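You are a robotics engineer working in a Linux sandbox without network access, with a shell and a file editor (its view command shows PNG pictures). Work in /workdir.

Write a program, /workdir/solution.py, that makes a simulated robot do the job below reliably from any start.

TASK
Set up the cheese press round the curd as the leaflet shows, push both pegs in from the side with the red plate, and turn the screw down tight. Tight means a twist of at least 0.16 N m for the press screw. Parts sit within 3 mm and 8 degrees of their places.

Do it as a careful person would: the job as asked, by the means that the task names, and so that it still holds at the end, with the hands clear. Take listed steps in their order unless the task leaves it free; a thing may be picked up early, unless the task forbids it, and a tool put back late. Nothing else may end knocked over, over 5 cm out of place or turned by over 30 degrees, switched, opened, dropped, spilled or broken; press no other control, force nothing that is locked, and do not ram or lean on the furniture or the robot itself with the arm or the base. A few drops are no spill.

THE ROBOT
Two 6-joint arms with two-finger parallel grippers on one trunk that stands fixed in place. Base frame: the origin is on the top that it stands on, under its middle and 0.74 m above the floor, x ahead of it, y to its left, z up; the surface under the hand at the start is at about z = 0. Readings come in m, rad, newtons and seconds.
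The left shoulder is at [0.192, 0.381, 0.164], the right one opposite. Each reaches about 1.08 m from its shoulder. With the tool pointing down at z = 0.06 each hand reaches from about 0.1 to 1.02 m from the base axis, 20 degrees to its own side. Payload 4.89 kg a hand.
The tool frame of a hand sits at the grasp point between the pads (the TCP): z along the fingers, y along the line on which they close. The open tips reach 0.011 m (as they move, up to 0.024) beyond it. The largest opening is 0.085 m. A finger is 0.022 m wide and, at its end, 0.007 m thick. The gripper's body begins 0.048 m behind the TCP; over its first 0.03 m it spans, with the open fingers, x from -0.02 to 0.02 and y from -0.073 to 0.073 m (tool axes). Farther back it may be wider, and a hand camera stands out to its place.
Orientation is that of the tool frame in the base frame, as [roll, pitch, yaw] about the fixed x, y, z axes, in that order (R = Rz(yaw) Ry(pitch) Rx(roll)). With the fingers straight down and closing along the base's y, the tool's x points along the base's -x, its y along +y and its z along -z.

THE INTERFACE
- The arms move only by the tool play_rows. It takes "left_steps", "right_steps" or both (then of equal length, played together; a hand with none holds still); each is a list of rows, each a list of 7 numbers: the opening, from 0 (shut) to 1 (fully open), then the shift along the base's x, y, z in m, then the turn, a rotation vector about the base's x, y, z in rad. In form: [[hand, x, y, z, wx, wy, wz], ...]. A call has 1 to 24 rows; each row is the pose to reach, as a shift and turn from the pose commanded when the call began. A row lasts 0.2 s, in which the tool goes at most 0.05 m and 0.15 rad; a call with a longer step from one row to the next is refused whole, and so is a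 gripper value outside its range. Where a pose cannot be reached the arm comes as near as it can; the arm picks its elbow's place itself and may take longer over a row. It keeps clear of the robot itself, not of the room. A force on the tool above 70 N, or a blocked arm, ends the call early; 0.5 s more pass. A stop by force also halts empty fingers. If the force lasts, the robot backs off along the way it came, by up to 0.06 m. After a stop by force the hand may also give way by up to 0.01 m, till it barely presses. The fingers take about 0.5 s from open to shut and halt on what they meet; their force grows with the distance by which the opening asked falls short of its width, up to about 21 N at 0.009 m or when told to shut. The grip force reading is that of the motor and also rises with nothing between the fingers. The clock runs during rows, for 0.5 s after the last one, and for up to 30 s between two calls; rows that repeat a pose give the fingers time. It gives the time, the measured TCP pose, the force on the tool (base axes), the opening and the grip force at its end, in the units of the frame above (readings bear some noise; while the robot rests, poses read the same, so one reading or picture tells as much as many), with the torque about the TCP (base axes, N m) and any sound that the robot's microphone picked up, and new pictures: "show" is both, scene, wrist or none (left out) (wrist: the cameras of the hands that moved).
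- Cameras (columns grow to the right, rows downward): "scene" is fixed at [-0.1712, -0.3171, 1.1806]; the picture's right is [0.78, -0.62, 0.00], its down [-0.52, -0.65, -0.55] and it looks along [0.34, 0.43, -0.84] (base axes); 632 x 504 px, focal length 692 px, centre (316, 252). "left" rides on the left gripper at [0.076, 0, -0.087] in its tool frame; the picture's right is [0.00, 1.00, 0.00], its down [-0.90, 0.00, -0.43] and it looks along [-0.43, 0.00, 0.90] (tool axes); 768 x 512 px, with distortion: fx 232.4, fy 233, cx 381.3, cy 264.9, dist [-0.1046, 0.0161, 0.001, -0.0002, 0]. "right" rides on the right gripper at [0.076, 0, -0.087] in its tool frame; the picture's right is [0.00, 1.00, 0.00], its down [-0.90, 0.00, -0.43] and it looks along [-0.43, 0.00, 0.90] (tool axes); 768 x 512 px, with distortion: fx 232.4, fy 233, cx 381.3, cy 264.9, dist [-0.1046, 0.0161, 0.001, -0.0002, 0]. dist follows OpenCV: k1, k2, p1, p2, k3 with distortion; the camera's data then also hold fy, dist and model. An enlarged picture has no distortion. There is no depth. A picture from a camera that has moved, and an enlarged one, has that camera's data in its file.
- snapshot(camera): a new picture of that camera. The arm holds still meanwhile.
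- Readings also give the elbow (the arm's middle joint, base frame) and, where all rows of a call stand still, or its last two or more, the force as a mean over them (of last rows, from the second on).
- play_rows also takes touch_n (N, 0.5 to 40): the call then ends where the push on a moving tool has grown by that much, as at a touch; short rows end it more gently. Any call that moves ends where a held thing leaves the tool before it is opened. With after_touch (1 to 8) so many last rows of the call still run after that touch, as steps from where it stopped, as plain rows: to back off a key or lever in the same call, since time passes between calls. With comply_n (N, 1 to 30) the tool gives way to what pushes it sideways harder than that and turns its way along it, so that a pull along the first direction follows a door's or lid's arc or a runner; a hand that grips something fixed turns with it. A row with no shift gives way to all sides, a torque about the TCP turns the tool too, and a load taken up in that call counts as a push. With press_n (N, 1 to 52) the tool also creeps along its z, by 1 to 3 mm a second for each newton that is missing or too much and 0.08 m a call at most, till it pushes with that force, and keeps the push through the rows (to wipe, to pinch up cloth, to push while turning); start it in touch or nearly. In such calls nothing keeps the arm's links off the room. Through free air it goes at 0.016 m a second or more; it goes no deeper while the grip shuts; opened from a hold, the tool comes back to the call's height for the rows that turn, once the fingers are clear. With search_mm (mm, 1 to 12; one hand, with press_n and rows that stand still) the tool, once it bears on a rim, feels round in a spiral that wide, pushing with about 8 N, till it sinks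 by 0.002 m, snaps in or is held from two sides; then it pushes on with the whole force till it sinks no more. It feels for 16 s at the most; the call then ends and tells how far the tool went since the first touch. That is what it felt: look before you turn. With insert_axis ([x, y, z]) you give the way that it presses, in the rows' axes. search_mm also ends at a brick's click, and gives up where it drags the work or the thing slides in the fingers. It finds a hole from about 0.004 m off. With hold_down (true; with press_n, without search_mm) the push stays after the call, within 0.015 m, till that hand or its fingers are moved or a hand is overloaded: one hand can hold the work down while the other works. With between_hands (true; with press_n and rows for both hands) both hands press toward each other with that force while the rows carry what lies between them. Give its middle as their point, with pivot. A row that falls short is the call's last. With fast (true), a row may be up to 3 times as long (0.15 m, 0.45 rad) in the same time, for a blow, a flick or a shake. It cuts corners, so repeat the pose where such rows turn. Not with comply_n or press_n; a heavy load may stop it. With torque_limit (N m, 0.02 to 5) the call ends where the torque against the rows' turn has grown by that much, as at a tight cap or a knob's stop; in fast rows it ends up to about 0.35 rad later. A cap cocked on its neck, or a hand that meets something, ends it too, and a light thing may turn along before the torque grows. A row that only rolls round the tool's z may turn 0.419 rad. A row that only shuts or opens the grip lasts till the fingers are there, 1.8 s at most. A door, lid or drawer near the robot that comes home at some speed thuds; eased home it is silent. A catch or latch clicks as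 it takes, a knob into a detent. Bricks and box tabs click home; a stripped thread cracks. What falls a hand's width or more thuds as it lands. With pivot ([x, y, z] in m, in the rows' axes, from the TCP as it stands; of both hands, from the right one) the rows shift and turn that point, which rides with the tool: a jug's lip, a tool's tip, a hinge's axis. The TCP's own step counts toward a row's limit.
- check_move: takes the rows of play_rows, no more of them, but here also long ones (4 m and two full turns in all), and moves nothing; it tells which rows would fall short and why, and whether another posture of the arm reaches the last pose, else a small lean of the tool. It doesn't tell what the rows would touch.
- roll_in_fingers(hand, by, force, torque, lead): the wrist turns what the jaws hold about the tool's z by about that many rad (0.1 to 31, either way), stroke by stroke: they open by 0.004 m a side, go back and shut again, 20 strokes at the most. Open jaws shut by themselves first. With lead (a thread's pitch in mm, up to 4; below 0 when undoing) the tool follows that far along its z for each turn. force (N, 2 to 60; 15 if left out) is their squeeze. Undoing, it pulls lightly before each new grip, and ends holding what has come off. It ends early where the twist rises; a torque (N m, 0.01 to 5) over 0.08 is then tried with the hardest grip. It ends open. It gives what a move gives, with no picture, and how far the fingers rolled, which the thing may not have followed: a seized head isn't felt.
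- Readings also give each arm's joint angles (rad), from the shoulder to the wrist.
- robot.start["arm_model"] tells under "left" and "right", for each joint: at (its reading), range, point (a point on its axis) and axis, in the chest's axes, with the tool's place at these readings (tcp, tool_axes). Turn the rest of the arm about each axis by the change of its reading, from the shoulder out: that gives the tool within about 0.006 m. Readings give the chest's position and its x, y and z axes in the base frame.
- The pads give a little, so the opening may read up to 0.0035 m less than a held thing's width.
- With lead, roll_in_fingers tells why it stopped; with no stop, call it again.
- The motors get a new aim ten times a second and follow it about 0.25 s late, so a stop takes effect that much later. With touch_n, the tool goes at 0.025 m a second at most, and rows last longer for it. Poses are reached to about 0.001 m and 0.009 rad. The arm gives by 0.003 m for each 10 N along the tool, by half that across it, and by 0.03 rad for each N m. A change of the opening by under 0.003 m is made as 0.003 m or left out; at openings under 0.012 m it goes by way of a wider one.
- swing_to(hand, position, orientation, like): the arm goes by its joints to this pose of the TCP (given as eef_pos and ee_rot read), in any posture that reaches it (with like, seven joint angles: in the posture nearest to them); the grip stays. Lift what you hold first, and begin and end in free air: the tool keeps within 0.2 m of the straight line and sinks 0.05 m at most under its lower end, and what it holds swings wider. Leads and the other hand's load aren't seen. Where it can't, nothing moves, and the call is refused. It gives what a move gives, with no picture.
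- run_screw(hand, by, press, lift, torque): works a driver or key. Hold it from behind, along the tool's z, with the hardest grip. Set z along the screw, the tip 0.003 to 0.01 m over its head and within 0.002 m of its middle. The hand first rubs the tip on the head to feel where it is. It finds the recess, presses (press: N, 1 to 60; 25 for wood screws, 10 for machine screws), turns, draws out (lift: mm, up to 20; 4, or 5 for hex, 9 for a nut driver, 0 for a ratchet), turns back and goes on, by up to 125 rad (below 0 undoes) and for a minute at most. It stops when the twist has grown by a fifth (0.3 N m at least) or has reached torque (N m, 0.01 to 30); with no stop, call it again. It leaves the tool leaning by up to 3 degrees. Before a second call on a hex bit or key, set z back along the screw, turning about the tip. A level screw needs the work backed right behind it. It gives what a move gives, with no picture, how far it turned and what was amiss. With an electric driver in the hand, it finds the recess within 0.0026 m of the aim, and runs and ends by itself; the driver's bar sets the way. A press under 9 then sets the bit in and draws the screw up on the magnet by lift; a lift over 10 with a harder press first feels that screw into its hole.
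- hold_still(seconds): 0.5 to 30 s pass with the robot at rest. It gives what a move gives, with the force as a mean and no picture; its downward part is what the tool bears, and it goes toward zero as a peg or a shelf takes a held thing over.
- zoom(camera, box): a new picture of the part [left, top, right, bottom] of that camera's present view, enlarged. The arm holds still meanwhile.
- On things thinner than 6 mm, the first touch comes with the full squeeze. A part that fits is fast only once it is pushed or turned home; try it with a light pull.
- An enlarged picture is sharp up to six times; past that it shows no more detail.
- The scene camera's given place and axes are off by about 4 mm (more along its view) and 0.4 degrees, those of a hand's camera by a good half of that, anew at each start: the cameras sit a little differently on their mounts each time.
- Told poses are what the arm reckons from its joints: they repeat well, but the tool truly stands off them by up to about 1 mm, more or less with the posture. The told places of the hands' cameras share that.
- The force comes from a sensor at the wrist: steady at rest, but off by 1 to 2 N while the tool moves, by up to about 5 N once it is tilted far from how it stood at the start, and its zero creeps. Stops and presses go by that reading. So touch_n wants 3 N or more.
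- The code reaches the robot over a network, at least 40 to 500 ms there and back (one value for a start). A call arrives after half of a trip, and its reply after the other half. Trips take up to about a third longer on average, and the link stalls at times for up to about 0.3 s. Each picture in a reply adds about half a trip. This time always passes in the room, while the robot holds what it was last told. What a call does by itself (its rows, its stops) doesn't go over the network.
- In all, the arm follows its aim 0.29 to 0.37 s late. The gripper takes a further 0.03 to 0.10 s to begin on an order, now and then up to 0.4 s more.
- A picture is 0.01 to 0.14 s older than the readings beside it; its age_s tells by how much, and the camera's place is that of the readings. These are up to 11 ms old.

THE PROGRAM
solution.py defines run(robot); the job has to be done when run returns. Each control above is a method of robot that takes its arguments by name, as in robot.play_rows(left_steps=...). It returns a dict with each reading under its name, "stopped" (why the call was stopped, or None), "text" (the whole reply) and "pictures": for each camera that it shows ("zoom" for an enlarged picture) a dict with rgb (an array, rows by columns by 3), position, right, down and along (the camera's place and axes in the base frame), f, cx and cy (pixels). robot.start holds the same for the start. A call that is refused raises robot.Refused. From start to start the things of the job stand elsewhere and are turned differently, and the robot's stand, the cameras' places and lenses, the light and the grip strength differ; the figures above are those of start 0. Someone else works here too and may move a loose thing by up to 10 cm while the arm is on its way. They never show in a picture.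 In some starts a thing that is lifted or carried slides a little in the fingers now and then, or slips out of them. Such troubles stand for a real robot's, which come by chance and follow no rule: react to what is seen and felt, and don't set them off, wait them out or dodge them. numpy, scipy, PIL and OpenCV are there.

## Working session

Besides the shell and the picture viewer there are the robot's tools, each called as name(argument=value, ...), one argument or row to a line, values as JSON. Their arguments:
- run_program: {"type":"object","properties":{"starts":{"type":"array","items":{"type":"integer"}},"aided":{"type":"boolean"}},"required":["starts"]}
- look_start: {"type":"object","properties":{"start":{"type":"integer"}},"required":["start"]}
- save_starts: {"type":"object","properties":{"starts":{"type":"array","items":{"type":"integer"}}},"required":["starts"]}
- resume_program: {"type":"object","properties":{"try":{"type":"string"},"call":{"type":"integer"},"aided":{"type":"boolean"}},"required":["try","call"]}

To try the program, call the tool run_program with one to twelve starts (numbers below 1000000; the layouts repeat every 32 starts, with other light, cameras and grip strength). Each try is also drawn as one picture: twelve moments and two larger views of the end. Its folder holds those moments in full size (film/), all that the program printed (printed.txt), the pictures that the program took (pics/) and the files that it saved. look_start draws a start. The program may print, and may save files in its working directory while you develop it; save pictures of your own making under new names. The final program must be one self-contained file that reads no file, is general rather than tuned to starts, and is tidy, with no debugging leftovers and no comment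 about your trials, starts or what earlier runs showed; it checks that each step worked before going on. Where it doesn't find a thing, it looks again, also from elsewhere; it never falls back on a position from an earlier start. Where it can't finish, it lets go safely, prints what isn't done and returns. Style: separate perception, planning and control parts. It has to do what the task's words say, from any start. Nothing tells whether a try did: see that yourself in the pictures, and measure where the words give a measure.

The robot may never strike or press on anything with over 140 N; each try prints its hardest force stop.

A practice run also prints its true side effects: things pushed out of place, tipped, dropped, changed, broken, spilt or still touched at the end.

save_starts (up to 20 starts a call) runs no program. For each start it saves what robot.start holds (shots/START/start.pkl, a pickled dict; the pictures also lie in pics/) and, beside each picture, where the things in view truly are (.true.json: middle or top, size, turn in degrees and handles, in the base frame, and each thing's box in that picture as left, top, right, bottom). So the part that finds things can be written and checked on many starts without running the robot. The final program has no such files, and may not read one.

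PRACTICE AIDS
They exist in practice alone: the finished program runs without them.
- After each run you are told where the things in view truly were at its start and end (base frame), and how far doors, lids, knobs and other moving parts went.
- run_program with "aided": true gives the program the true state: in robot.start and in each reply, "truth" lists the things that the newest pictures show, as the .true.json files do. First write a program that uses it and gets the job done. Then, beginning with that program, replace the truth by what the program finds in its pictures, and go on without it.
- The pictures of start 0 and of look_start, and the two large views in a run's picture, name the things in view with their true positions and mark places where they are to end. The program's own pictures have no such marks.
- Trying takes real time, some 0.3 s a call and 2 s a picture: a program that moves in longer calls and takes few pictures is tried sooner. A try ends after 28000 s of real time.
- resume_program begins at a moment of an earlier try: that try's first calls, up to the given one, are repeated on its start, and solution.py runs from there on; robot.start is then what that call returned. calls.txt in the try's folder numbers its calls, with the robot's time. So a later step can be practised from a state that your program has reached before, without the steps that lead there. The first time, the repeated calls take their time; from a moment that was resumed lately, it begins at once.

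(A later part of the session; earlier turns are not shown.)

```bash
cd /workdir; grep -v "    held \|wind" runs/058_start0/log.txt | cut -c1-190 | sed -n '/cornered peg\|let go of peg/,$p' | head -130
```

```text
[450 963s c356]   STOP (made) cornered peg wall 3 True
[451 965s c356] -- look_again [0.291 0.368 0.011]
[460 992s c358]     refit beam 0.22 v3 d[0. 0. 0.] r0 e[-18.7   1.9  -5.1]
[460 992s c359]     refit base 0.62 v3 d[0. 0. 0.] r0 e[-2.6  1.2 -5. ]
[460 992s c365]     relocate_press True
[460 992s c366]     refit peg 0.37 v2 d[0. 0. 0.] r0 e[-16.1   1.2  -2.3]
[460 992s c366]     refit beam 0.21 v3 d[0. 0. 0.] r0 e[-15.5   0.8  -3.7]
[460 992s c367]     refit peg 0.35 v3 d[0. 0. 0.] r0 e[5.3 9.  2.5]
[460 992s c375] -- search_table 
[490 1051s c378]     refit beam 0.23 v4 d[0. 0. 0.] r0 e[-15.5   0.8  -3.7]
[490 1051s c379]     refit base 0.63 v4 d[0. 0. 0.] r0 e[ 0.7  0.1 -3.5]
[490 1051s c410]     relocate_press True
[490 1051s c410]     refit beam 0.23 v4 d[0. 0. 0.] r0 e[-16.    1.    3.9]
[490 1051s c416] |     found | peg 0.90 [0.29 0.36]
[490 1051s c428] |     found | peg 0.64 [ 0.27 -0.13]
[490 1051s c431]   STOP (off) post [0.367, 0.221, 0.112] tilt 6 10 mm
[490 1051s c431]   STOP (off) peg [0.372, 0.22, 0.187] tilt 13 244 mm
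[490 1051s c431]   STOP (off) post [0.377, 0.397, 0.112] tilt 6 10 mm
[490 1051s c431]   STOP (off) curd [0.368, 0.31, 0.069] tilt 6 6 mm
[490 1051s c431]   STOP (off) hoop [0.369, 0.309, 0.077] tilt 6 5 mm
[490 1051s c431]   STOP (off) follower [0.373, 0.309, 0.103] tilt 6 9 mm
[490 1051s c431]   STOP (off) block [0.375, 0.309, 0.12] tilt 6 11 mm
[490 1051s c431]   STOP (off) beam [0.379, 0.308, 0.174] tilt 6 17 mm
[490 1051s c431]   lies peg [-45.5 -80.4  -3.1] axis [-0.88  0.47  0.1 ]
[490 1051s c431]   lies peg [447.7 -65.9  27.3] axis [-0.06 -0.08  1.  ]
[490 1051s c439] == peg peg left cost 3.77 g0.70 w16/34 tilt 55 side 1 at [ 0.272 -0.134  0.037] park -1.0
[495 1096s c440]     refit peg 0.46 v1 d[0. 0. 0.] r0 e[-100.5 -353.8 -150. ]
[496 1096s c441] |     found | peg 0.56 [ 0.28 -0.28]
[496 1096s c441]     relocate True
[496 1096s c441] TROUBLE the peg has to be taken another way
[496 1096s c473] == peg None
[496 1096s c506] == peg None
[496 1096s c528] == shove peg right way(base) [-109.5   10.8    0. ] z [-0.64  0.06 -0.77]
[499 1138s c528]     grip gap 0.0 f15.1
[502 1147s c529]     refit peg 0.82 v1 d[-0.   0.3  0.4] r36 e[-0.4  0.7 -1.1]
[504 1148s c529]     refit peg 0.85 v1 d[-0.3 -1.  -0. ] r20 e[-0.6 -0.3 -1.1]
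[506 1152s c529]     go touch 5 -> False off[-0.5 -0.3 -0. ] F[ 0.2 -0.4 -0.6] gap 0.0
[507 1154s c529]     go touch 5 -> True off[-1.670e+01 -1.059e+02 -1.000e-01] F[-0.5  0.5 -0.9] gap 0.0
[508 1156s c529] TROUBLE the peg had to be pushed out of a corner
[508 1156s c529] -- look_again [0.286 0.36  0.007]
[517 1182s c531]     refit beam 0.22 v3 d[0. 0. 0.] r0 e[-16.    0.    3.9]
[517 1182s c532]     refit base 0.65 v3 d[0. 0. 0.] r0 e[-0.9 -0.7  4.1]
[517 1182s c538]     relocate_press True
[517 1182s c539]     refit beam 0.24 v3 d[0. 0. 0.] r0 e[-15.1   0.6   4.1]
[517 1182s c540]   STOP (off) post [0.367, 0.221, 0.112] tilt 6 9 mm
[517 1182s c540]   STOP (off) peg [0.372, 0.221, 0.187] tilt 13 244 mm
[517 1182s c540]   STOP (off) post [0.379, 0.397, 0.112] tilt 6 11 mm
[517 1182s c540]   STOP (off) curd [0.369, 0.31, 0.068] tilt 6 6 mm
[517 1182s c540]   STOP (off) hoop [0.37, 0.31, 0.076] tilt 6 6 mm
[517 1182s c540]   STOP (off) follower [0.373, 0.309, 0.103] tilt 6 8 mm
[517 1182s c540]   STOP (off) block [0.375, 0.31, 0.12] tilt 6 10 mm
[517 1182s c540]   STOP (off) beam [0.379, 0.309, 0.174] tilt 6 16 mm
[517 1182s c540]   lies peg [-46.6 -81.5  -2.6] axis [-0.85  0.51  0.09]
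[517 1182s c540]   lies peg [592.5 -45.   18.5] axis [-0.89 -0.46  0.03]
[517 1182s c595] == peg peg right cost 9.26 g3.50 w8/12 tilt 2 side None at [ 0.281 -0.278  0.028] park -1.0
[522 1225s c596]     refit peg 0.22 v1 d[0. 0. 0.] r0 e[ -91.  -499.4 -158.7]
[523 1225s c597] |     found | peg 0.61 [ 0.27 -0.26]
[523 1225s c597]     relocate True
[523 1225s c597] TROUBLE the peg has to be taken another way
[523 1225s c630] == peg peg left cost 7.61 g1.20 w16/23 tilt 50 side 1 at [ 0.271 -0.263  0.03 ] park -1.0
[529 1274s c632]     refit peg 0.27 v1 d[0. 0. 0.] r0 e[-101.1 -483.9 -157.3]
[530 1274s c633] |     found
[530 1274s c633]     relocate False
[530 1274s c633] TROUBLE the peg is not where it was seen
[531 1277s c633] -- look_again [ 0.271 -0.263  0.03 ]
[545 1323s c636]     refit rest 0.62 v4 d[-0.7  0.5 -1.2] r3 
[545 1323s c645] -- search_table 
[574 1372s c649]     refit beam 0.29 v4 d[0. 0. 0.] r0 e[-15.1   0.6   4.1]
[574 1372s c677]     relocate_press True
[574 1372s c677]     refit beam 0.27 v4 d[0. 0. 0.] r0 e[-15.7   1.    4. ]
[574 1372s c680]     refit rest 0.62 v4 d[ 0. -0.  0.] r0 e[-0.1  0.8 -0.8]
[603 1437s c700]     refit beam 0.40 v4 d[0. 0. 0.] r0 e[-15.7   1.    4. ]
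[603 1437s c701]     refit base 0.67 v4 d[0. 0. 0.] r0 e[-0.5  0.3  4.2]
[603 1437s c749]     relocate_press True
[603 1437s c749]     refit beam 0.26 v4 d[0. 0. 0.] r0 e[-15.5   0.8   4.1]
[603 1437s c752]     refit rest 0.62 v4 d[ 0. -0.  0.] r1 
[603 1437s c780]   STOP (off) post [0.367, 0.221, 0.112] tilt 6 10 mm
[603 1437s c780]   STOP (off) peg [0.372, 0.221, 0.187] tilt 13 244 mm
[603 1437s c780]   STOP (off) post [0.379, 0.397, 0.112] tilt 6 11 mm
[603 1437s c780]   STOP (off) curd [0.369, 0.31, 0.068] tilt 6 7 mm
[603 1437s c780]   STOP (off) hoop [0.37, 0.31, 0.076] tilt 6 6 mm
[603 1437s c780]   STOP (off) follower [0.373, 0.309, 0.103] tilt 6 9 mm
[603 1437s c780]   STOP (off) block [0.375, 0.31, 0.12] tilt 6 11 mm
[603 1437s c780]   STOP (off) beam [0.379, 0.309, 0.174] tilt 6 16 mm
[603 1437s c780]   lies peg [-46.5 -81.3  -2.7] axis [-0.84  0.53  0.09]
[603 1437s c799] == peg None
[603 1437s c817] == peg None
[603 1437s c832] == shove peg right way(base) [-73.1 -17.   -0. ] z [-0.74  0.33 -0.59]
[605 1472s c832]     grip gap 0.0 f17.2
[608 1482s c833]     refit peg 0.83 v1 d[-0.8  0.9 -0.5] r24 e[ 0.1  0.8 -1.3]
[610 1483s c833]     refit peg 0.86 v1 d[ 0.   0.3 -0.3] r3 e[ 0.1  1.1 -1.6]
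[612 1487s c833]     go touch 5 -> False off[0.1 0.1 0.4] F[-0.3 -1.1 -0.7] gap 0.0
[613 1488s c833]     go touch 5 -> True off[ 10.6 -71.7  -0. ] F[-0.3 -0.2 -0.8] gap 0.0
[614 1491s c833] TROUBLE the peg had to be pushed out of a corner
[615 1493s c833] -- look_again [0.285 0.364 0.007]
[624 1520s c837]     refit beam 0.22 v3 d[0. 0. 0.] r0 e[-16.5   0.8   4.1]
[624 1520s c837]     refit base 0.68 v3 d[0. 0. 0.] r0 e[-1.4  0.1  4.3]
[624 1520s c843]     relocate_press True
[624 1520s c844]     refit beam 0.22 v3 d[0. 0. 0.] r0 e[-16.    0.7   4.2]
[624 1520s c847] -- search_table 
[654 1574s c851]     refit beam 0.25 v4 d[0. 0. 0.] r0 e[-16.    0.7   4.2]
[654 1574s c852]     refit base 0.67 v4 d[0. 0. 0.] r0 e[-0.9  0.1  4.4]
[654 1574s c884]     relocate_press True
[654 1574s c885]     refit beam 0.23 v4 d[0. 0. 0.] r0 e[-16.1   0.9   4.1]
[654 1574s c890] |     found | peg 0.65 [ 0.27 -0.13]
[654 1574s c893]   STOP (off) post [0.367, 0.222, 0.112] tilt 6 10 mm
[654 1574s c893]   STOP (off) peg [0.372, 0.221, 0.187] tilt 13 245 mm
[654 1574s c893]   STOP (off) post [0.38, 0.397, 0.112] tilt 6 11 mm
[654 1574s c893]   STOP (off) curd [0.369, 0.31, 0.068] tilt 6 6 mm
[654 1574s c893]   STOP (off) hoop [0.371, 0.31, 0.076] tilt 6 7 mm
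[654 1574s c893]   STOP (off) follower [0.374, 0.31, 0.103] tilt 6 9 mm
[654 1574s c893]   STOP (off) block [0.376, 0.31, 0.12] tilt 6 11 mm
[654 1574s c893]   STOP (off) beam [0.38, 0.309, 0.174] tilt 6 17 mm
[654 1574s c893]   lies peg [-48.  -82.8  -2.5] axis [-0.81  0.58  0.09]
[654 1574s c893]   lies peg [449.7 -61.7  27.3] axis [-0.07 -0.07  0.99]
[654 1574s c917] == peg peg right cost 5.23 g0.70 w16/34 tilt 54 side 1 at [ 0.271 -0.134  0.037] park -1.0
[657 1610s c917]     refit peg 0.56 v1 d[0. 0. 0.] r0 e[-100.7 -355.1 -149.9]
[658 1610s c919] |     found | peg 0.54 [ 0.27 -0.13]
[658 1610s c919]     relocate True
[661 1621s c920]     refit peg 0.36 v1 d[0. 0. 0.] r0 e[-101.5 -352.1 -142.6]
[662 1621s c921] |     found | peg 0.69 [ 0.27 -0.14]
[662 1621s c921]     relocate True
[664 1624s c921]     refit peg 0.44 v1 d[0. 0. 0.] r0 e[ -99.2 -357.9 -129.2]
[665 1624s c922] |     found | peg 0.56 [ 0.27 -0.14]
[665 1624s c922]     relocate True
[665 1624s c922] TROUBLE the peg has to be taken another way
[665 1624s c951] == peg peg left cost 5.27 g0.35 w16/34 tilt 63 side 1 at [ 0.27  -0.135  0.044] park -1.0
[670 1668s c952]     refit peg 0.22 v1 d[0. 0. 0.] r0 e[-101.7 -356.3 -142.7]
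[671 1668s c953] |     found | peg 0.66 [ 0.28 -0.28]
[671 1668s c953]     relocate True
```

```bash
cd /workdir && wc -l src/*.py && cat src/60_arm.py
```

```text
    12 src/00_head.py
    87 src/10_geometry.py
   302 src/20_solids.py
   105 src/22_robot_shapes.py
   133 src/24_parts.py
   243 src/30_camera.py
   286 src/34_finder.py
   306 src/40_scene.py
    86 src/50_kinematics.py
   143 src/52_routes.py
    91 src/54_grasps.py
   128 src/55_places.py
   210 src/56_transfers.py
   136 src/57_shoves.py
   269 src/60_arm.py
   173 src/70_looking.py
   346 src/80_skills.py
   159 src/90_main.py
  3215 total
# ======================================================================================
# Control: the arms
# ======================================================================================


class Trouble(Exception):
    """A step did not go as planned; `where` is the spot that wants a new look."""

    def __init__(self, what, where=None):
        super().__init__(what)
        self.where = where


class OutOfReach(Trouble):
    """The robot would not take an arm where it was asked to go."""


class Slipped(Trouble):
    """A part has left the hand."""


class Unfinished(Exception):
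    """The job can't be brought to its end."""


class Arm:
    """One arm with its gripper and camera. `aim` is the pose that its last command leads to."""

    # Angles of the first joint that take the arm out of the other one's way, the best first.
    PARKING = (-1.0, -1.3, -0.7, -0.4, -0.1, 0.2, 0.6)
    PARKING_FAR_OUT = (-2.15, -1.9, -1.6, -1.3, 0.3, 0.6)

    def __init__(self, rig, name):
        self.rig, self.name = rig, name
        self.kinematics = Kinematics(rig.state["arm_model"][name], rig.state["chest position"])
        self.camera = Camera(rig.state["pictures"][name])
        self.aim, self.opening = self.tool, FULL_GAP
        self.load, self.first_hold, self.first_gap = None, None, None
        self.planned_parking, self.missed = None, []

    def reading(self, what):
        return np.array(self.rig.state[f"{self.name}_{what}"], float)

    @property
    def tool(self):
        return pose(Rotation.from_euler("xyz", self.reading("ee_rot")).as_matrix(), self.reading("eef_pos"))

    @property
    def joints(self):
        limits = self.kinematics.limits
        return np.clip(self.reading("joint angles")[Kinematics.JOINTS], limits[:, 0] + 1e-3, limits[:, 1] - 1e-3)

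    @property
    def gap(self):
        return float(self.reading("finger_gap"))

    @property
    def empty(self):
        """Whether the fingers have shut on nothing or, left ajar for a soft thing, press on nothing."""
        return self.gap < 2 * MM or self.reading("grasp_force") < 0.45

    @property
    def load_astray(self):
        """Whether the fingers have shut further on their load, which must then have slid a long way in them."""
        return self.first_gap - self.gap > (8 if self.load.thing.kind == "screw" else 3) * MM

    @property
    def other(self):
        return next(arm for arm in self.rig.arms if arm is not self)

    def capsules(self, q=None):
        """The links and the hand's bulk as capsules."""
        q = self.joints if q is None else q
        T = self.kinematics.forward(q)
        hand = [((0, 0, -0.15), (0, 0, -0.1), 0.043), ((0, -0.045, -0.07), (0, 0.045, -0.07), 0.03),
                ((0, -0.04, -0.01), (0, 0.04, -0.01), 0.03), ((-0.04, 0, -0.1), (0.085, 0, -0.1), 0.028)]
        rods = arm_capsules(self.kinematics, q) + [(apply(T, a), apply(T, b), r) for a, b, r in hand]
        return [Capsule(*rod, OTHER_BERTH) for rod in rods]

    def mover(self, gap, load, ignore=()):
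        """This arm in the scene, with the other one where it stands or is about to be parked."""
        return Mover(self.rig.scene, self.kinematics, gap, load, ignore, self.other.capsules(self.other.planned_parking))

    def play(self, poses, **options):
        """One call through these poses; gives why it stopped, or None."""
        rows = [[min(max(self.opening / FULL_GAP, 0.0), 1.0), *(T[:3, 3] - self.aim[:3, 3]), *rotvec_between(self.aim, T)]
                for T in poses]
        settles = len(poses) > 1 and poses[-1] is poses[-2] and distance(self.aim, poses[-1]) > 1.5 * MM
        stopped = self.rig.call("play_rows", **{f"{self.name}_steps": np.array(rows).tolist()}, **options)["stopped"]
        if not stopped and not close_to(self.tool, poses[-1], 0.012, 0.1):
            stopped = "fell short"
        self.aim = self.tool if stopped else blend(poses[-1], self.tool, 0.6 * settles)
        return stopped

    def follow(self, legs, speed=1.0, **options):
        """Goes along legs of closely spaced poses, pausing at their ends; tells whether a touch ended it."""
        rows, last = [], self.aim
        for leg in legs:
            poses = [T for A, B in zip([last] + list(leg), leg) for T in line(A, B, 0.005 * speed, 0.02 * speed)]
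            for T, after in zip(poses, poses[1:]):
                if (distance(last, after) > 0.044 * speed
                        or np.linalg.norm(rotvec_between(last, after)) > 0.135 * min(2 * speed, 1)):
                    rows.append(T)
                    last = T
            last = poses[-1]
            rows += [last, last]
        while rows:
            count = next(n for n in range(min(len(rows), 24), 0, -1)
                         if all(np.linalg.norm(rotvec_between(self.aim, T)) < 2.8 for T in rows[:n]))
            way, rows = [self.aim] + rows[:count], rows[count:]
            stopped = self.play(way[1:], **options)
            unsteady = stopped and "left the tool" in stopped
            if unsteady:
                self.grip(self.opening)
            if self.load and self.empty:
                raise self.lost()
            if stopped and "as much as was asked" in stopped:
                return True
            if unsteady:
                raise Trouble(f"the {self.name} hand's grip was unsteady")
            if stopped:
                where = self.tool[:3, 3]
                self.retrace(way)
                if stopped == "fell short":
                    raise OutOfReach(f"the {self.name} arm could not go all the way")
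                raise Trouble(f"the {self.name} arm was stopped: {stopped}", where)
        return False

    def retrace(self, way):
        """Goes a few centimetres back along a way on which the arm was stopped."""
        way = way[:1] + [T for A, B in zip(way, way[1:]) for T in line(A, B, 0.01, 0.05)]
        reached = int(np.argmin([distance(T, self.aim) + 0.1 * np.linalg.norm(rotvec_between(T, self.aim)) for T in way]))
        back = way[max(reached - 5, 0):reached + 1][::-1]
        self.play((line(self.aim, back[0], 0.02, 0.1) + back[1:])[:24])

    def go(self, T, speed=1.0, **options):
        return self.follow([[T]], speed, **options)

    def lost(self):
        """Notes that the load has left the hand."""
        thing, where = self.load.thing, apply(self.tool @ self.load.T, self.load.thing.body.middle)
        thing.held, self.load = False, None
        return Slipped(f"the {thing.kind} slipped out of the {self.name} hand", where)

    def grip(self, opening):
        """Sets the opening and waits for the fingers; a soft thing that gives way may end a call early."""
        self.opening = opening
        for _ in range(3):
            if not self.play([self.aim] * 3):
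                break

    def route_to(self, T):
        q, mover = self.kinematics.solve(T), self.mover(self.gap, self.load)
        return mover.route(self.joints, q) if mover.room(q)[0] > -2 * MM else None

    def travel(self, T, speed=1.0):
        """Goes to a pose by a free route; tells whether it got there."""
        legs = self.route_to(T)
        if legs is not None:
            legs = [list(self.kinematics.chain(leg)["tool"][1:]) for leg in legs] or [[T]]
            legs[-1][-1] = T
            with suppress(OutOfReach):
                if self.load and not self.load_astray and len(legs) > 1:
                    self.follow(legs[:-1], speed)
                    legs = legs[-1:]
                    if self.load_astray:
                        raise Trouble(f"the {self.load.thing.kind} has shifted in the hand")
                self.follow(legs, speed)
                return True
        return False

    def move_to(self, T, speed=1.0):
        if not self.travel(T, speed):
            raise OutOfReach(f"the {self.name} arm found no free route")

    @contextmanager
    def heading_for(self, T):
        """If within this the arm does not get where it should, the pose is noted as one to avoid."""
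        try:
            yield
        except OutOfReach:
            self.missed.append(T)
            raise

    def withdraw(self):
        """Backs the hand out of a tight spot, the way that gains most room without touching anything."""
        ways = [Z, -self.aim[:3, 2]] + ([(self.aim @ self.load.T)[:3, 2]] if self.load and self.load.thing.kind == "peg" else [])
        lines = slide(np.array([self.aim] * len(ways)), np.array(ways), np.linspace(0, STANDOFF, 11))
        rooms = self.mover(self.gap, self.load).room(self.kinematics.solve(lines.reshape(-1, 4, 4))).reshape(len(ways), -1)
        merit = np.where(np.cumprod(rooms > min(rooms[0, 0], 0) - 2.5 * MM, 1), np.minimum(rooms, 0.02), -1.0)
        merit += 0.05 * np.minimum(rooms.min(1, keepdims=True), 0)
        way, step = np.unravel_index(np.argmax(merit), merit.shape)
        if step:
            with suppress(OutOfReach):
                self.go(lines[way, step], 0.12, touch_n=10)

    def raised_at(self, pans):
        """A raised posture at the first of these pans that the arm can swing to, or None: a post may bar its shoulder."""
        mover = Mover(self.rig.scene, self.kinematics, self.gap, self.load)
        for pan, (far, high) in itertools.product(pans, ((0.33, 0.42), (0.2, 0.45))):
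            q = self.kinematics.from_polar(np.array([[pan, far, high, 0, 0, 0]]))[0]
            if mover.room(q)[0] > SCANT and mover.route(self.joints, q, (SCANT,), thorough=False) is not None:
                return q
        return None

    def can_face(self, spot):
        x, y, _ = (spot - self.kinematics.base) * self.kinematics.mirror
        return self.raised_at([np.arctan2(y, x) - 0.2]) is not None

    def parking(self, pans=PARKING):
        """The best posture out of the way that this arm can get to."""
        q = self.raised_at(pans)
        return self.joints if q is None else q

    def park(self, q=None):
        """Makes way for the other arm; tells whether it could."""
        q = self.parking() if q is None else q
        return np.abs(q - self.joints).max() < 0.03 or self.travel(self.kinematics.forward(q))

    def view(self, picture):
        screens = [(capsule, np.eye(4)) for capsule in self.rig.scene.stand]
        for arm in self.rig.arms:
            capsules = arm.capsules()
            screens += [(capsule, np.eye(4)) for capsule in (capsules[:4] if arm is self else capsules[:8] + capsules[10:])]
            screens.append((gripper_body(round(arm.gap / MM)), arm.tool))
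        return View(picture, self.camera, self.tool @ CAMERA_MOUNT, {arm.name: arm.tool for arm in self.rig.arms}, screens)

    def look(self, points=None, margin=0.008):
        """A view from the hand's camera: enlarged round the points, or else of all that lies clear of the fingers."""
        if points is not None:
            points = np.vstack([points + s * margin * axis for axis in np.eye(3) for s in (-1, 1)])
            points = apply(inverse(self.tool @ CAMERA_MOUNT), points)
        picture = self.rig.robot.zoom(camera=self.name, box=self.camera.box_round(points))["pictures"]["zoom"]
        if points is None:
            self.camera.learn_table(picture["rgb"])
        return self.view(picture)


class Rig:
    """The robot: its latest readings, both arms and the scene before it."""

    def __init__(self, robot):
        self.robot, self.state = robot, dict(robot.start)
        self.arms = [Arm(self, name) for name in ("left", "right")]
        self.scene = Scene([arm.kinematics.base for arm in self.arms])

    @property
    def ready_arms(self):
        """The arms whose cameras are calibrated, if there are any."""
        return [arm for arm in self.arms if arm.camera.calibrated] or self.arms

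    def call(self, control, **arguments):
        try:
            reply = getattr(self.robot, control)(**arguments)
        except self.robot.Refused as refusal:
            raise Trouble(f"a move was refused: {refusal}") from refusal
        self.state.update(reply)
        return reply

    @contextmanager
    def arms_parked(self, pans):
        """Within this, each arm is planned as if the other one had made way."""
        for arm, q in [(arm, arm.parking(pans)) for arm in self.arms]:
            arm.planned_parking = q
        try:
            yield
        finally:
            for arm in self.arms:
                arm.planned_parking = None
```

```bash
cd /workdir && cat src/80_skills.py
```

```text
# ======================================================================================
# Control: handling the parts
# ======================================================================================

CURD_GAP, KNOB_GAP = 0.051, 0.066

# Twists of the press screw in N m: where it begins to bear, and what it is tightened to.
SNUG, TIGHT = 0.08, 0.26


def carrying_speed(arm):
    return 0.4 if arm.load.thing.kind == "curd" else 0.7


def observe(arm, thing):
    """Looks at a loose thing from where the hand is, and for it if it isn't where it was."""
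    scene, views = arm.rig.scene, [arm.look(thing.corners, 0.012)]
    if scene.refit(thing, views, least=SURE) < SURE and not scene.relocate(thing, views + [arm.look()]):
        where, thing.T = thing.middle, None
        raise Trouble(f"the {thing.kind} is not where it was seen", where)


def close_in(arm, thing, tool):
    """Brings the open fingers round a thing, looking at it on the way; tells whether it lay as planned."""
    hold = inverse(grasp_frame(thing)) @ tool
    arm.move_to(tool @ shift(0, 0, -STANDOFF))
    observe(arm, thing)
    if not close_to(grasp_frame(thing) @ hold, tool, 4 * MM, 0.07):
        return False
    arm.go(grasp_frame(thing) @ hold @ shift(0, 0, -0.035), 0.4)
    observe(arm, thing)
    if not close_to(grasp_frame(thing) @ hold, tool, 5 * MM, 0.09):
        arm.withdraw()
        return False
    tool = grasp_frame(thing) @ hold
    arm.go(tool @ shift(0, 0, -0.028), 0.3)
    touched = arm.go(tool, 0.08, touch_n=5)
    if distance(arm.tool, tool) > 2.5 * MM:
        raise (Trouble(f"the fingers met something beside the {thing.kind}", thing.middle) if touched
               else OutOfReach(f"the {arm.name} arm stopped short of the {thing.kind}"))
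    return True


def approach(arm, thing, grasp, tool):
    """Closes in on a thing, from another side if it turns out to lie otherwise."""
    arm.grip(grasp.gap)
    for _ in range(3):
        with arm.heading_for(tool):
            if close_in(arm, thing, tool):
                return
        cost, tool = best_pick(arm, thing, grasp)
        if not np.isfinite(cost):
            break
    raise Trouble(f"the {thing.kind} has to be taken another way")


def take(arm, thing, grasp, tool):
    """Picks a thing up and measures how it sits in the hand."""
    approach(arm, thing, grasp, tool)
    held, where = inverse(arm.tool) @ thing.T, thing.middle
    arm.grip(CURD_GAP if thing.kind == "curd" else 0.0)
    if thing.kind != "curd" and not -(8 if thing.kind == "screw" else 4) * MM < arm.gap - grasp.width < 3 * MM:
        arm.grip(grasp.gap)
        raise Trouble(f"the fingers did not shut on the {thing.kind} as they should", where)
    if thing.kind == "post" and abs(arm.gap - grasp.width) > 1.1 * MM:
        held = held @ tipped(90, Z)
    arm.load, arm.first_hold, arm.first_gap = Load(thing, held), held, arm.gap
    thing.T, thing.held = None, True
    start = arm.aim
    if arm.go(shift(0.014 * Z) @ start, 0.1, touch_n=12):
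        arm.go(start, 0.1, touch_n=12)
        let_go(arm)
        raise Trouble(f"the {thing.kind} is caught on something", where)
    arm.go(shift(LIFT * Z) @ start, 0.4)
    measure_load(arm, [look_at_load(arm)])


def look_at_load(arm):
    return arm.look(apply(arm.tool @ arm.load.T, skin_of(arm.load.thing.kind)[0][::7]), 0.012)


def measure_load(arm, views):
    """Updates how the load sits in the hand, from views taken where the hand is now."""
    thing = arm.load.thing
    holds = [arm.first_hold] + [arm.load.T] * (not close_to(arm.load.T, arm.first_hold, 3 * MM, 0.05))
    sighting = fit_held(thing.kind, [arm.tool @ T for T in holds], arm.tool, arm.gap, views, arm.rig.scene.scenery())
    if arm.load_astray or max(sighting.score, sighting.support - 0.3) < 0.4:
        raise arm.lost() if thing.kind == "curd" else Trouble(f"the {thing.kind} has shifted in the hand")
    arm.load = Load(thing, inverse(arm.tool) @ sighting.T)


def sight_place(arm, place):
    """Measures the load and the press afresh; gives the place as it then turns out."""
    scene, thing = arm.rig.scene, arm.load.thing
    skin = skin_of(thing.kind)[0][::7]
    points = apply(arm.tool @ arm.load.T, skin)
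    leading = points[points @ place.way > (points @ place.way).max() - 0.03]
    views = [arm.look(np.vstack([leading, leading + (place.T[:3, 3] - (arm.tool @ arm.load.T)[:3, 3]) / 2]), 0.012),
             arm.look(np.vstack([points, scene.base.corners]))]
    if thing.kind == "screw":
        views.append(look_at_load(arm))
    measure_load(arm, views)
    carried = arm.tool @ arm.load.T
    if place.side is not None:
        load = [(thing.body, carried)]
        if not scene.press_stands(views, load) and not scene.relocate_press(views + [arm.look()], load):
            raise Trouble("the base is not where it was seen", scene.base.middle)
        for support in supports_of(scene, thing.kind, place.side):
            scene.refit(support, views, 0.0015, 0.5, load)
        place = place_of(scene, thing.kind, place.side)
    return turned_like(place, thing.kind, carried)


def tool_for(arm, place, back):
    """The tool's pose that holds the load `back` short of its place."""
    return shift(-back * place.way) @ place.T @ inverse(arm.load.T)


def hover(arm, place):
    """Carries the load to just before its place; gives that place as last seen."""
    for _ in range(4):
        cost, place = best_place(arm, arm.load, arm.gap, place)
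        if not np.isfinite(cost):
            break
        with arm.heading_for(tool_for(arm, place, 0)):
            arm.move_to(tool_for(arm, place, place.entry + HOVER), carrying_speed(arm))
        place = sight_place(arm, place)
        if close_to(tool_for(arm, place, place.entry + HOVER), arm.aim, 8 * MM, 0.08):
            return place
    raise Trouble(f"the {arm.load.thing.kind} can't be brought to its place as it is held")


def push_in(arm, place, aside):
    """Moves the load into its place, harder if it sticks; gives how far short of home it ends."""
    kind = arm.load.thing.kind
    arm.go(shift(aside) @ tool_for(arm, place, place.entry - 2 * MM), 0.2)
    if kind == "curd":
        arm.go(tool_for(arm, place, 0.7 * MM), 0.08)
    further = MM if kind == "peg" else 7 * MM
    for force in FITS[kind].pushes if place.side is not None else FITS[kind].pushes[:1]:
        arm.go(shift(aside) @ tool_for(arm, place, -further), 0.05, touch_n=force)
        if misfit(kind, arm.tool @ arm.load.T, place)[0] < 1.5 * MM:
            break
    return misfit(kind, arm.tool @ arm.load.T, place)[0]


def insert(arm, place, attempt):
    """From just before its place, moves the load home; where it won't go, backs out again. Tells whether it may be let go.

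    A part that binds well inside its seat would drag that along if pulled out, but settles once the fingers open."""
    kind, clear = arm.load.thing.kind, arm.aim
    inside = 0.01 if place.side is None else FITS[kind].inside * MM
    arm.go(tool_for(arm, place, place.entry), 0.3)
    place = sight_place(arm, place)
    if close_to(tool_for(arm, place, place.entry), arm.aim, 4 * MM, 0.05):
        aside = place.T[:3, :3] @ apply(turn(Z, 2.1 * attempt), 0.7 * MM * X) * (attempt > 1)
        if push_in(arm, place, aside) < inside:
            return True
    arm.go(shift(((clear - arm.aim)[:3, 3] @ place.way) * place.way) @ arm.aim, 0.1)
    return False


def centre_mould(arm):
    """Slides the hoop, which is in its seat and still held, onto the base's axis; drainer and curd go along."""
    scene, before = arm.rig.scene, (arm.tool @ arm.load.T)[:3, 3]
    aside = (scene.base.T[:3, 3] - before) * [1, 1, 0]
    if np.linalg.norm(aside) > 0.7 * MM:
        arm.go(shift(aside + 0.8 * MM * Z) @ arm.aim, 0.03, touch_n=4)
        for part in scene.of_kind("drainer", "curd"):
            part.T = shift(((arm.tool @ arm.load.T)[:3, 3] - before) * [1, 1, 0]) @ part.T


def let_go(arm):
    """Opens the fingers and draws the hand back."""
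    thing, held = arm.load
    thing.T, thing.held, arm.load = arm.tool @ held, False, None
    arm.grip(released_gap(thing.kind, CURD_WIDTH if thing.kind == "curd" else arm.gap))
    arm.go(arm.aim @ shift(0, 0, -0.025), 0.15)
    arm.go(arm.aim @ shift(0, 0, 0.025 - STANDOFF), 0.4)


def deliver(arm, place):
    """Takes the load to its place, lets go, and checks by eye how it sits."""
    thing = arm.load.thing
    for attempt in range(5):
        place = hover(arm, place)
        with arm.heading_for(tool_for(arm, place, 0)):
            if insert(arm, place, attempt):
                break
    else:
        raise Trouble(f"the {thing.kind} would not go into its place", place.T[:3, 3])
    if thing.kind == "hoop" and place.side is not None:
        centre_mould(arm)
    let_go(arm)
    if place.side is None:
        sunk = levelled(thing.kind, thing.T)
        thing.T = shift(-lowest_point(thing.kind, sunk) * Z) @ sunk
        observe(arm, thing)
    else:
        check_fit(arm, thing, place)


def check_fit(arm, thing, place):
    """Books a part that has just been let go as fitted, if it is seen to sit in its place."""
    scene, views = arm.rig.scene, [arm.look(thing.corners)]
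    if misfit(thing.kind, thing.T, place)[0] > FITS[thing.kind].slack * MM:
        thing.T = best_of(settle(thing.kind, T, views, scene.scenery([thing]), 0.003, 1.5) for T in (thing.T, place.T)).T
    if scene.refit(thing, views, 0.003, 1.5) < DOUBTFUL or not seat(scene, thing):
        raise Trouble(f"the {thing.kind} does not seem to sit right", thing.middle)


def set_aside(arm):
    """Puts the load down on a free spot of the table, or else on what lies under it; gives where it then is.

    The load may not sit in the hand as believed, so it is carried slowly and lowered by touch from well above."""
    thing = arm.load.thing
    with suppress(Trouble):
        for spot in table_places(arm.rig.scene, thing, arm.tool[:3, 3]):
            cost, place = best_place(arm, arm.load, arm.gap, spot)
            if np.isfinite(cost) and arm.travel(tool_for(arm, place, HOVER + 1.2 * thing.body.radius), 0.35):
                break
    if not arm.load:
        return arm.tool[:3, 3]
    height = lowest_point(thing.kind, arm.tool @ arm.load.T)
    with suppress(OutOfReach):
        arm.go(shift((0.7 * MM - height if thing.kind == "curd" else -0.02 - height) * Z) @ arm.aim, 0.08, touch_n=4)
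    let_go(arm)
    return thing.middle


def shove_clear(shove):
    """Pushes a lying thing out into the open with the shut finger tips."""
    arm, tool, parking, thing, _, way = shove
    arm.other.park(parking)
    arm.grip(0.0)
    with arm.heading_for(tool):
        if close_in(arm, thing, tool):
            start = arm.aim
            arm.go(shift(way) @ start, 0.1, touch_n=4 if thing.kind == "curd" else 5)
            thing.T = shift((arm.aim - start)[:3, 3]) @ thing.T
            arm.follow([[shift(-4 * MM * unit(way)) @ arm.aim], [arm.aim @ shift(0, 0, -STANDOFF)]], 0.3)


def peg_gap(scene, peg):
    return misfit("peg", peg.T, place_of(scene, "peg", peg.side))[0]


def push_home(rig, peg):
    """Pushes a peg's head up to the beam with the shut fingers."""
    scene = rig.scene
    way = place_of(scene, "peg", peg.side).way
    chosen = best_hand(rig, lambda arm: best_push(arm, peg, way))
    if not chosen:
        raise Trouble("no hand can get behind the peg")
    arm, tool, parking = chosen
    arm.other.park(parking)
    arm.grip(0.0)
    behind = shift(-(peg_gap(scene, peg) + 6 * MM) * way) @ tool
    with arm.heading_for(tool):
        arm.move_to(behind @ shift(0, 0, -0.05))
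        arm.go(behind, 0.2)
        arm.go(shift(1.5 * MM * way) @ tool, 0.03, touch_n=4)
    arm.go(behind, 0.2)
    arm.go(behind @ shift(0, 0, -STANDOFF), 0.4)
    peg.T = shift(peg_gap(scene, peg) * way) @ peg.T
    go_to_viewpoint(arm, apply(peg.T, PEG_SHAFT * Z), 0.19, 0.0, 0.0)
    check_peg(arm, peg)


def check_peg(arm, peg):
    scene = arm.rig.scene
    views = [arm.look(peg.corners, 0.025)]
    for thing in supports_of(scene, "peg", peg.side):
        scene.refit(thing, views, 0.002, 0.3)
    if scene.refit(peg, views, 0.003, 0.5) < DOUBTFUL:
        raise Trouble("a peg is not where it was put", peg.middle)


def screw_gap(scene):
    """How far the screw's tip stands over the pressure block."""
    block = scene.fitted("block")
    return scene.fitted("screw").T[2, 3] - apply(block.T, block.body.high[2] * Z)[2]


def check_screw(arm, screw):
    scene, beam = arm.rig.scene, arm.rig.scene.fitted("beam")
    views = [arm.look(screw.corners), arm.look(beam.corners)]
    if min(scene.refit(beam, views, 0.002, 0.5), scene.refit(screw, views, 0.002, 3)) < DOUBTFUL:
        raise Trouble("the screw is not where it was put", screw.middle)


def wind(arm, screw):
    """Grips the knob and turns it through a stroke; tells whether it came tight.

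    The arm overruns a stop by torque, so near the end the knob is turned in small steps, with the twist read after each."""
    def screwed(angle):
        return shift(-angle * SCREW_PITCH / (2 * np.pi) * Z) @ start @ turn(Z, angle)

    start, first_roll, zero = arm.aim, arm.joints[5], arm.reading("moment")[2]
    arm.grip(0.0)
    angle, twist, small_steps = 0.0, 0.0, 4
    for _ in range(120):
        if twist > TIGHT or angle > STROKE - 0.02 or not 0.042 < arm.gap < 0.054:
            break
        if small_steps > 0 or twist > SNUG:
            angles, small_steps = [angle + 0.03] * 3, small_steps - 1
            stopped = arm.play([screwed(a) for a in angles])
        else:
            angles = np.minimum(np.arange(angle, STROKE, 0.1)[:24] + 0.1, STROKE)
            stopped = arm.play([screwed(a) for a in angles], torque_limit=SNUG)
        angle, twist = angles[-1], arm.reading("moment")[2] - zero
        if stopped:
            angle, small_steps = abs(arm.joints[5] - first_roll), 12
    arm.grip(KNOB_GAP)
    screw.T = screwed(angle) @ inverse(start) @ screw.T
    if twist > TIGHT:
        return True
    if angle < STROKE - 0.02:
        raise Trouble("the fingers could not turn the screw's knob", screw.middle)
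    arm.follow([[screwed(angle) @ turn(Z, -back) for back in np.linspace(0, angle, 4)]])
    return False


def tighten(rig):
    """Turns the screw down till it resists with the twist TIGHT."""
    scene, screw = rig.scene, rig.scene.fitted("screw")
    chosen = best_hand(rig, lambda arm: best_knob_grip(arm, screw, KNOB_GAP))
    if not chosen:
        raise Trouble("no hand can get at the screw")
    arm, tool, parking = chosen
    arm.other.park(parking)
    arm.grip(KNOB_GAP)
    arm.move_to(shift(STANDOFF * Z) @ tool)
    check_screw(arm, screw)
    tool = knob_pose(screw, tool)
    arm.go(shift(0.03 * Z) @ tool, 0.3)
    if arm.go(tool, 0.08, touch_n=5):
        raise Trouble("the fingers met the screw's knob", screw.middle)
    strokes = int((max(screw_gap(scene), 0) + 4 * MM) / (SCREW_PITCH * STROKE / (2 * np.pi))) + 1
    tight = any(wind(arm, screw) for _ in range(strokes))
    arm.go(shift(STANDOFF * Z) @ arm.aim, 0.3)
    check_screw(arm, screw)
    if not tight:
        raise Trouble("the screw did not come tight", screw.middle)
    if screw_gap(scene) > 6 * MM:
        raise Trouble("the screw is stuck above the block", screw.middle)
```

```bash
cd /workdir && cat src/90_main.py
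```

```text
# ======================================================================================
# The job
# ======================================================================================

# Errors that perception or planning may run into in a state of the table that they were not made for.
UNFORESEEN = (ArithmeticError, AttributeError, LookupError, StopIteration, TypeError, ValueError, cv2.error)


class Job:
    """Works through the leaflet, always doing what the state of the press calls for next."""

    # The setbacks put up with for each part; a pose that the robot would not take counts for a third.
    PATIENCE = 10

    def __init__(self, rig):
        self.rig, self.scene = rig, rig.scene
        self.transfer, self.failed, self.shoves, self.doubtful = None, [], [], []
        self.setbacks, self.slips, self.pushes, self.calibrations = Counter(), Counter(), Counter(), Counter()
        self.explored = self.tight = False

    def remaining(self):
        """What is still to be done, in words."""
        todo = [f"the {part.kind} is not fitted" for part in self.scene.parts[1:] if not part.fitted]
        todo += ["a peg is not pushed home" for _ in self.loose_pegs(2.2 * MM)]
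        return todo if self.tight else todo + ["the screw is not tight"]

    def loose_pegs(self, gap):
        return [peg for peg in self.scene.of_kind("peg")
                if peg.fitted and all(supports_of(self.scene, "peg", peg.side)) and peg_gap(self.scene, peg) > gap]

    def carry_out(self):
        while self.remaining() or self.doubtful:
            try:
                self.recover()
                self.step()
            except Trouble as trouble:
                self.note(trouble)
            except UNFORESEEN as error:
                where = self.scene.base.middle if self.explored else None
                self.note(Trouble(f"a step could not be worked out: {error!r}", where))

    def count_setback(self, reason, weight=1.0):
        kind = next_kind(self.scene)
        self.setbacks[kind] += weight
        if self.setbacks[kind] > self.PATIENCE * max(KIT.count(kind), 1):
            raise Unfinished(reason)

    def note(self, trouble):
        """Books a trouble. A slip comes by chance, so it tells against a transfer only when it keeps happening."""
        print(f"trouble: {trouble}")
        self.count_setback(str(trouble), 1 / 3 if isinstance(trouble, OutOfReach) else 1)
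        if self.transfer:
            self.slips[self.transfer.thing] += isinstance(trouble, Slipped)
            if self.slips[self.transfer.thing] > 2 or not isinstance(trouble, Slipped):
                self.failed.append(self.transfer)
        if trouble.where is not None and self.explored:
            self.doubtful.append(trouble.where)

    def recover(self):
        """After a trouble: frees the hands, then looks again where there is doubt."""
        transfer, self.transfer = self.transfer, None
        worth_a_retry = transfer and transfer.place.side is not None and sum(t is transfer for t in self.failed) < 2
        for arm in self.rig.arms:
            if transfer or self.doubtful:
                arm.withdraw()
            if arm.load and worth_a_retry and not self.doubtful:
                self.transfer = transfer
                measure_load(arm, [look_at_load(arm)])
                deliver(arm, place_of(self.scene, transfer.thing.kind, transfer.place.side))
                self.transfer = None
            elif arm.load:
                self.doubtful.append(set_aside(arm))
        while self.doubtful:
            look_again(self.rig, self.doubtful.pop())

    def step(self):
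        """Does the next thing: a peg that stands out comes before further parts, and tightening comes last."""
        scene, kind = self.scene, next_kind(self.scene)
        pegs = [peg for peg in self.loose_pegs(1.6 * MM if self.tight else 1.2 * MM) if self.pushes[peg] < 5]
        if any(seat(scene, part) for part in scene.loose() if part.kind == kind):
            return
        if not self.explored:
            explore(self.rig)
            self.explored = True
        elif pegs:
            self.pushes[pegs[0]] += 1
            self.tight &= peg_gap(scene, pegs[0]) < 0.008
            push_home(self.rig, pegs[0])
        elif kind:
            self.fetch(kind)
        elif not self.tight:
            tighten(self.rig)
            self.tight = True
            self.doubtful.append(scene.fitted("beam").middle)
        elif self.remaining():
            raise Unfinished("a peg would not go in further")

    def fetch(self, kind):
        """Makes one transfer towards fitting a part of this kind."""
        for arm in self.rig.arms:
            if not arm.camera.calibrated and self.calibrations[arm] < 2 and arm.can_face(self.scene.base.middle):
                self.calibrations[arm] += 1
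                calibrate(arm)
        if not any(part.kind == kind for part in self.scene.loose()):
            search_table(self.rig, [])
        parts = [part for part in self.scene.loose() if part.kind == kind]
        if not parts:
            raise Unfinished(f"the {kind} was not found")
        for self.scene.trim in (0.0, 5 * MM):
            self.transfer = transfer = plan_step(self.rig, kind, self.failed)
            if transfer:
                break
        else:
            self.transfer = transfer = self.uncorner(parts)
        if transfer.place.side is None:
            self.count_setback(f"moving things about did not help with the {kind}")
        transfer.arm.other.park(transfer.parking)
        take(transfer.arm, transfer.thing, transfer.grasp, transfer.tool)
        deliver(transfer.arm, transfer.place)
        if kind == "peg" and transfer.thing.fitted:
            check_peg(transfer.arm, transfer.thing)
        if kind == "screw" and transfer.thing.fitted:
            self.doubtful.append(self.scene.fitted("beam").middle)
        self.transfer = None

    def uncorner(self, parts):
        """For parts that can't be taken where they lie: shoves one, or gives a transfer that makes room, or seeks it afresh."""
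        for part in parts:
            shove = plan_shove(self.rig, part, self.shoves)
            if shove:
                self.shoves.append(shove)
                shove_clear(shove)
                raise Trouble(f"the {part.kind} had to be pushed out of a corner", (shove.start + part.middle) / 2)
        transfer = next(filter(None, (plan_elbow_room(self.rig, part, self.failed) for part in parts)), None)
        if not transfer:
            where, parts[0].T = parts[0].middle, None
            raise Trouble(f"no way was found to take the {parts[0].kind} where it lay", where)
        return transfer

    def leave(self):
        """Puts down whatever is still held and takes both hands clear."""
        for arm in self.rig.arms:
            with suppress(Trouble, *UNFORESEEN):
                arm.withdraw()
                if arm.load:
                    set_aside(arm)
        for arm in self.rig.arms:
            with suppress(Trouble, *UNFORESEEN):
                arm.park()


def run(robot):
    job = Job(Rig(robot))
    try:
        job.carry_out()
    except (Trouble, Unfinished) as reason:
        print(f"giving up: {reason}")
    job.leave()
    print("not done: " + "; ".join(job.remaining()) if job.remaining() else "the press is set up, pegged and tight")
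```

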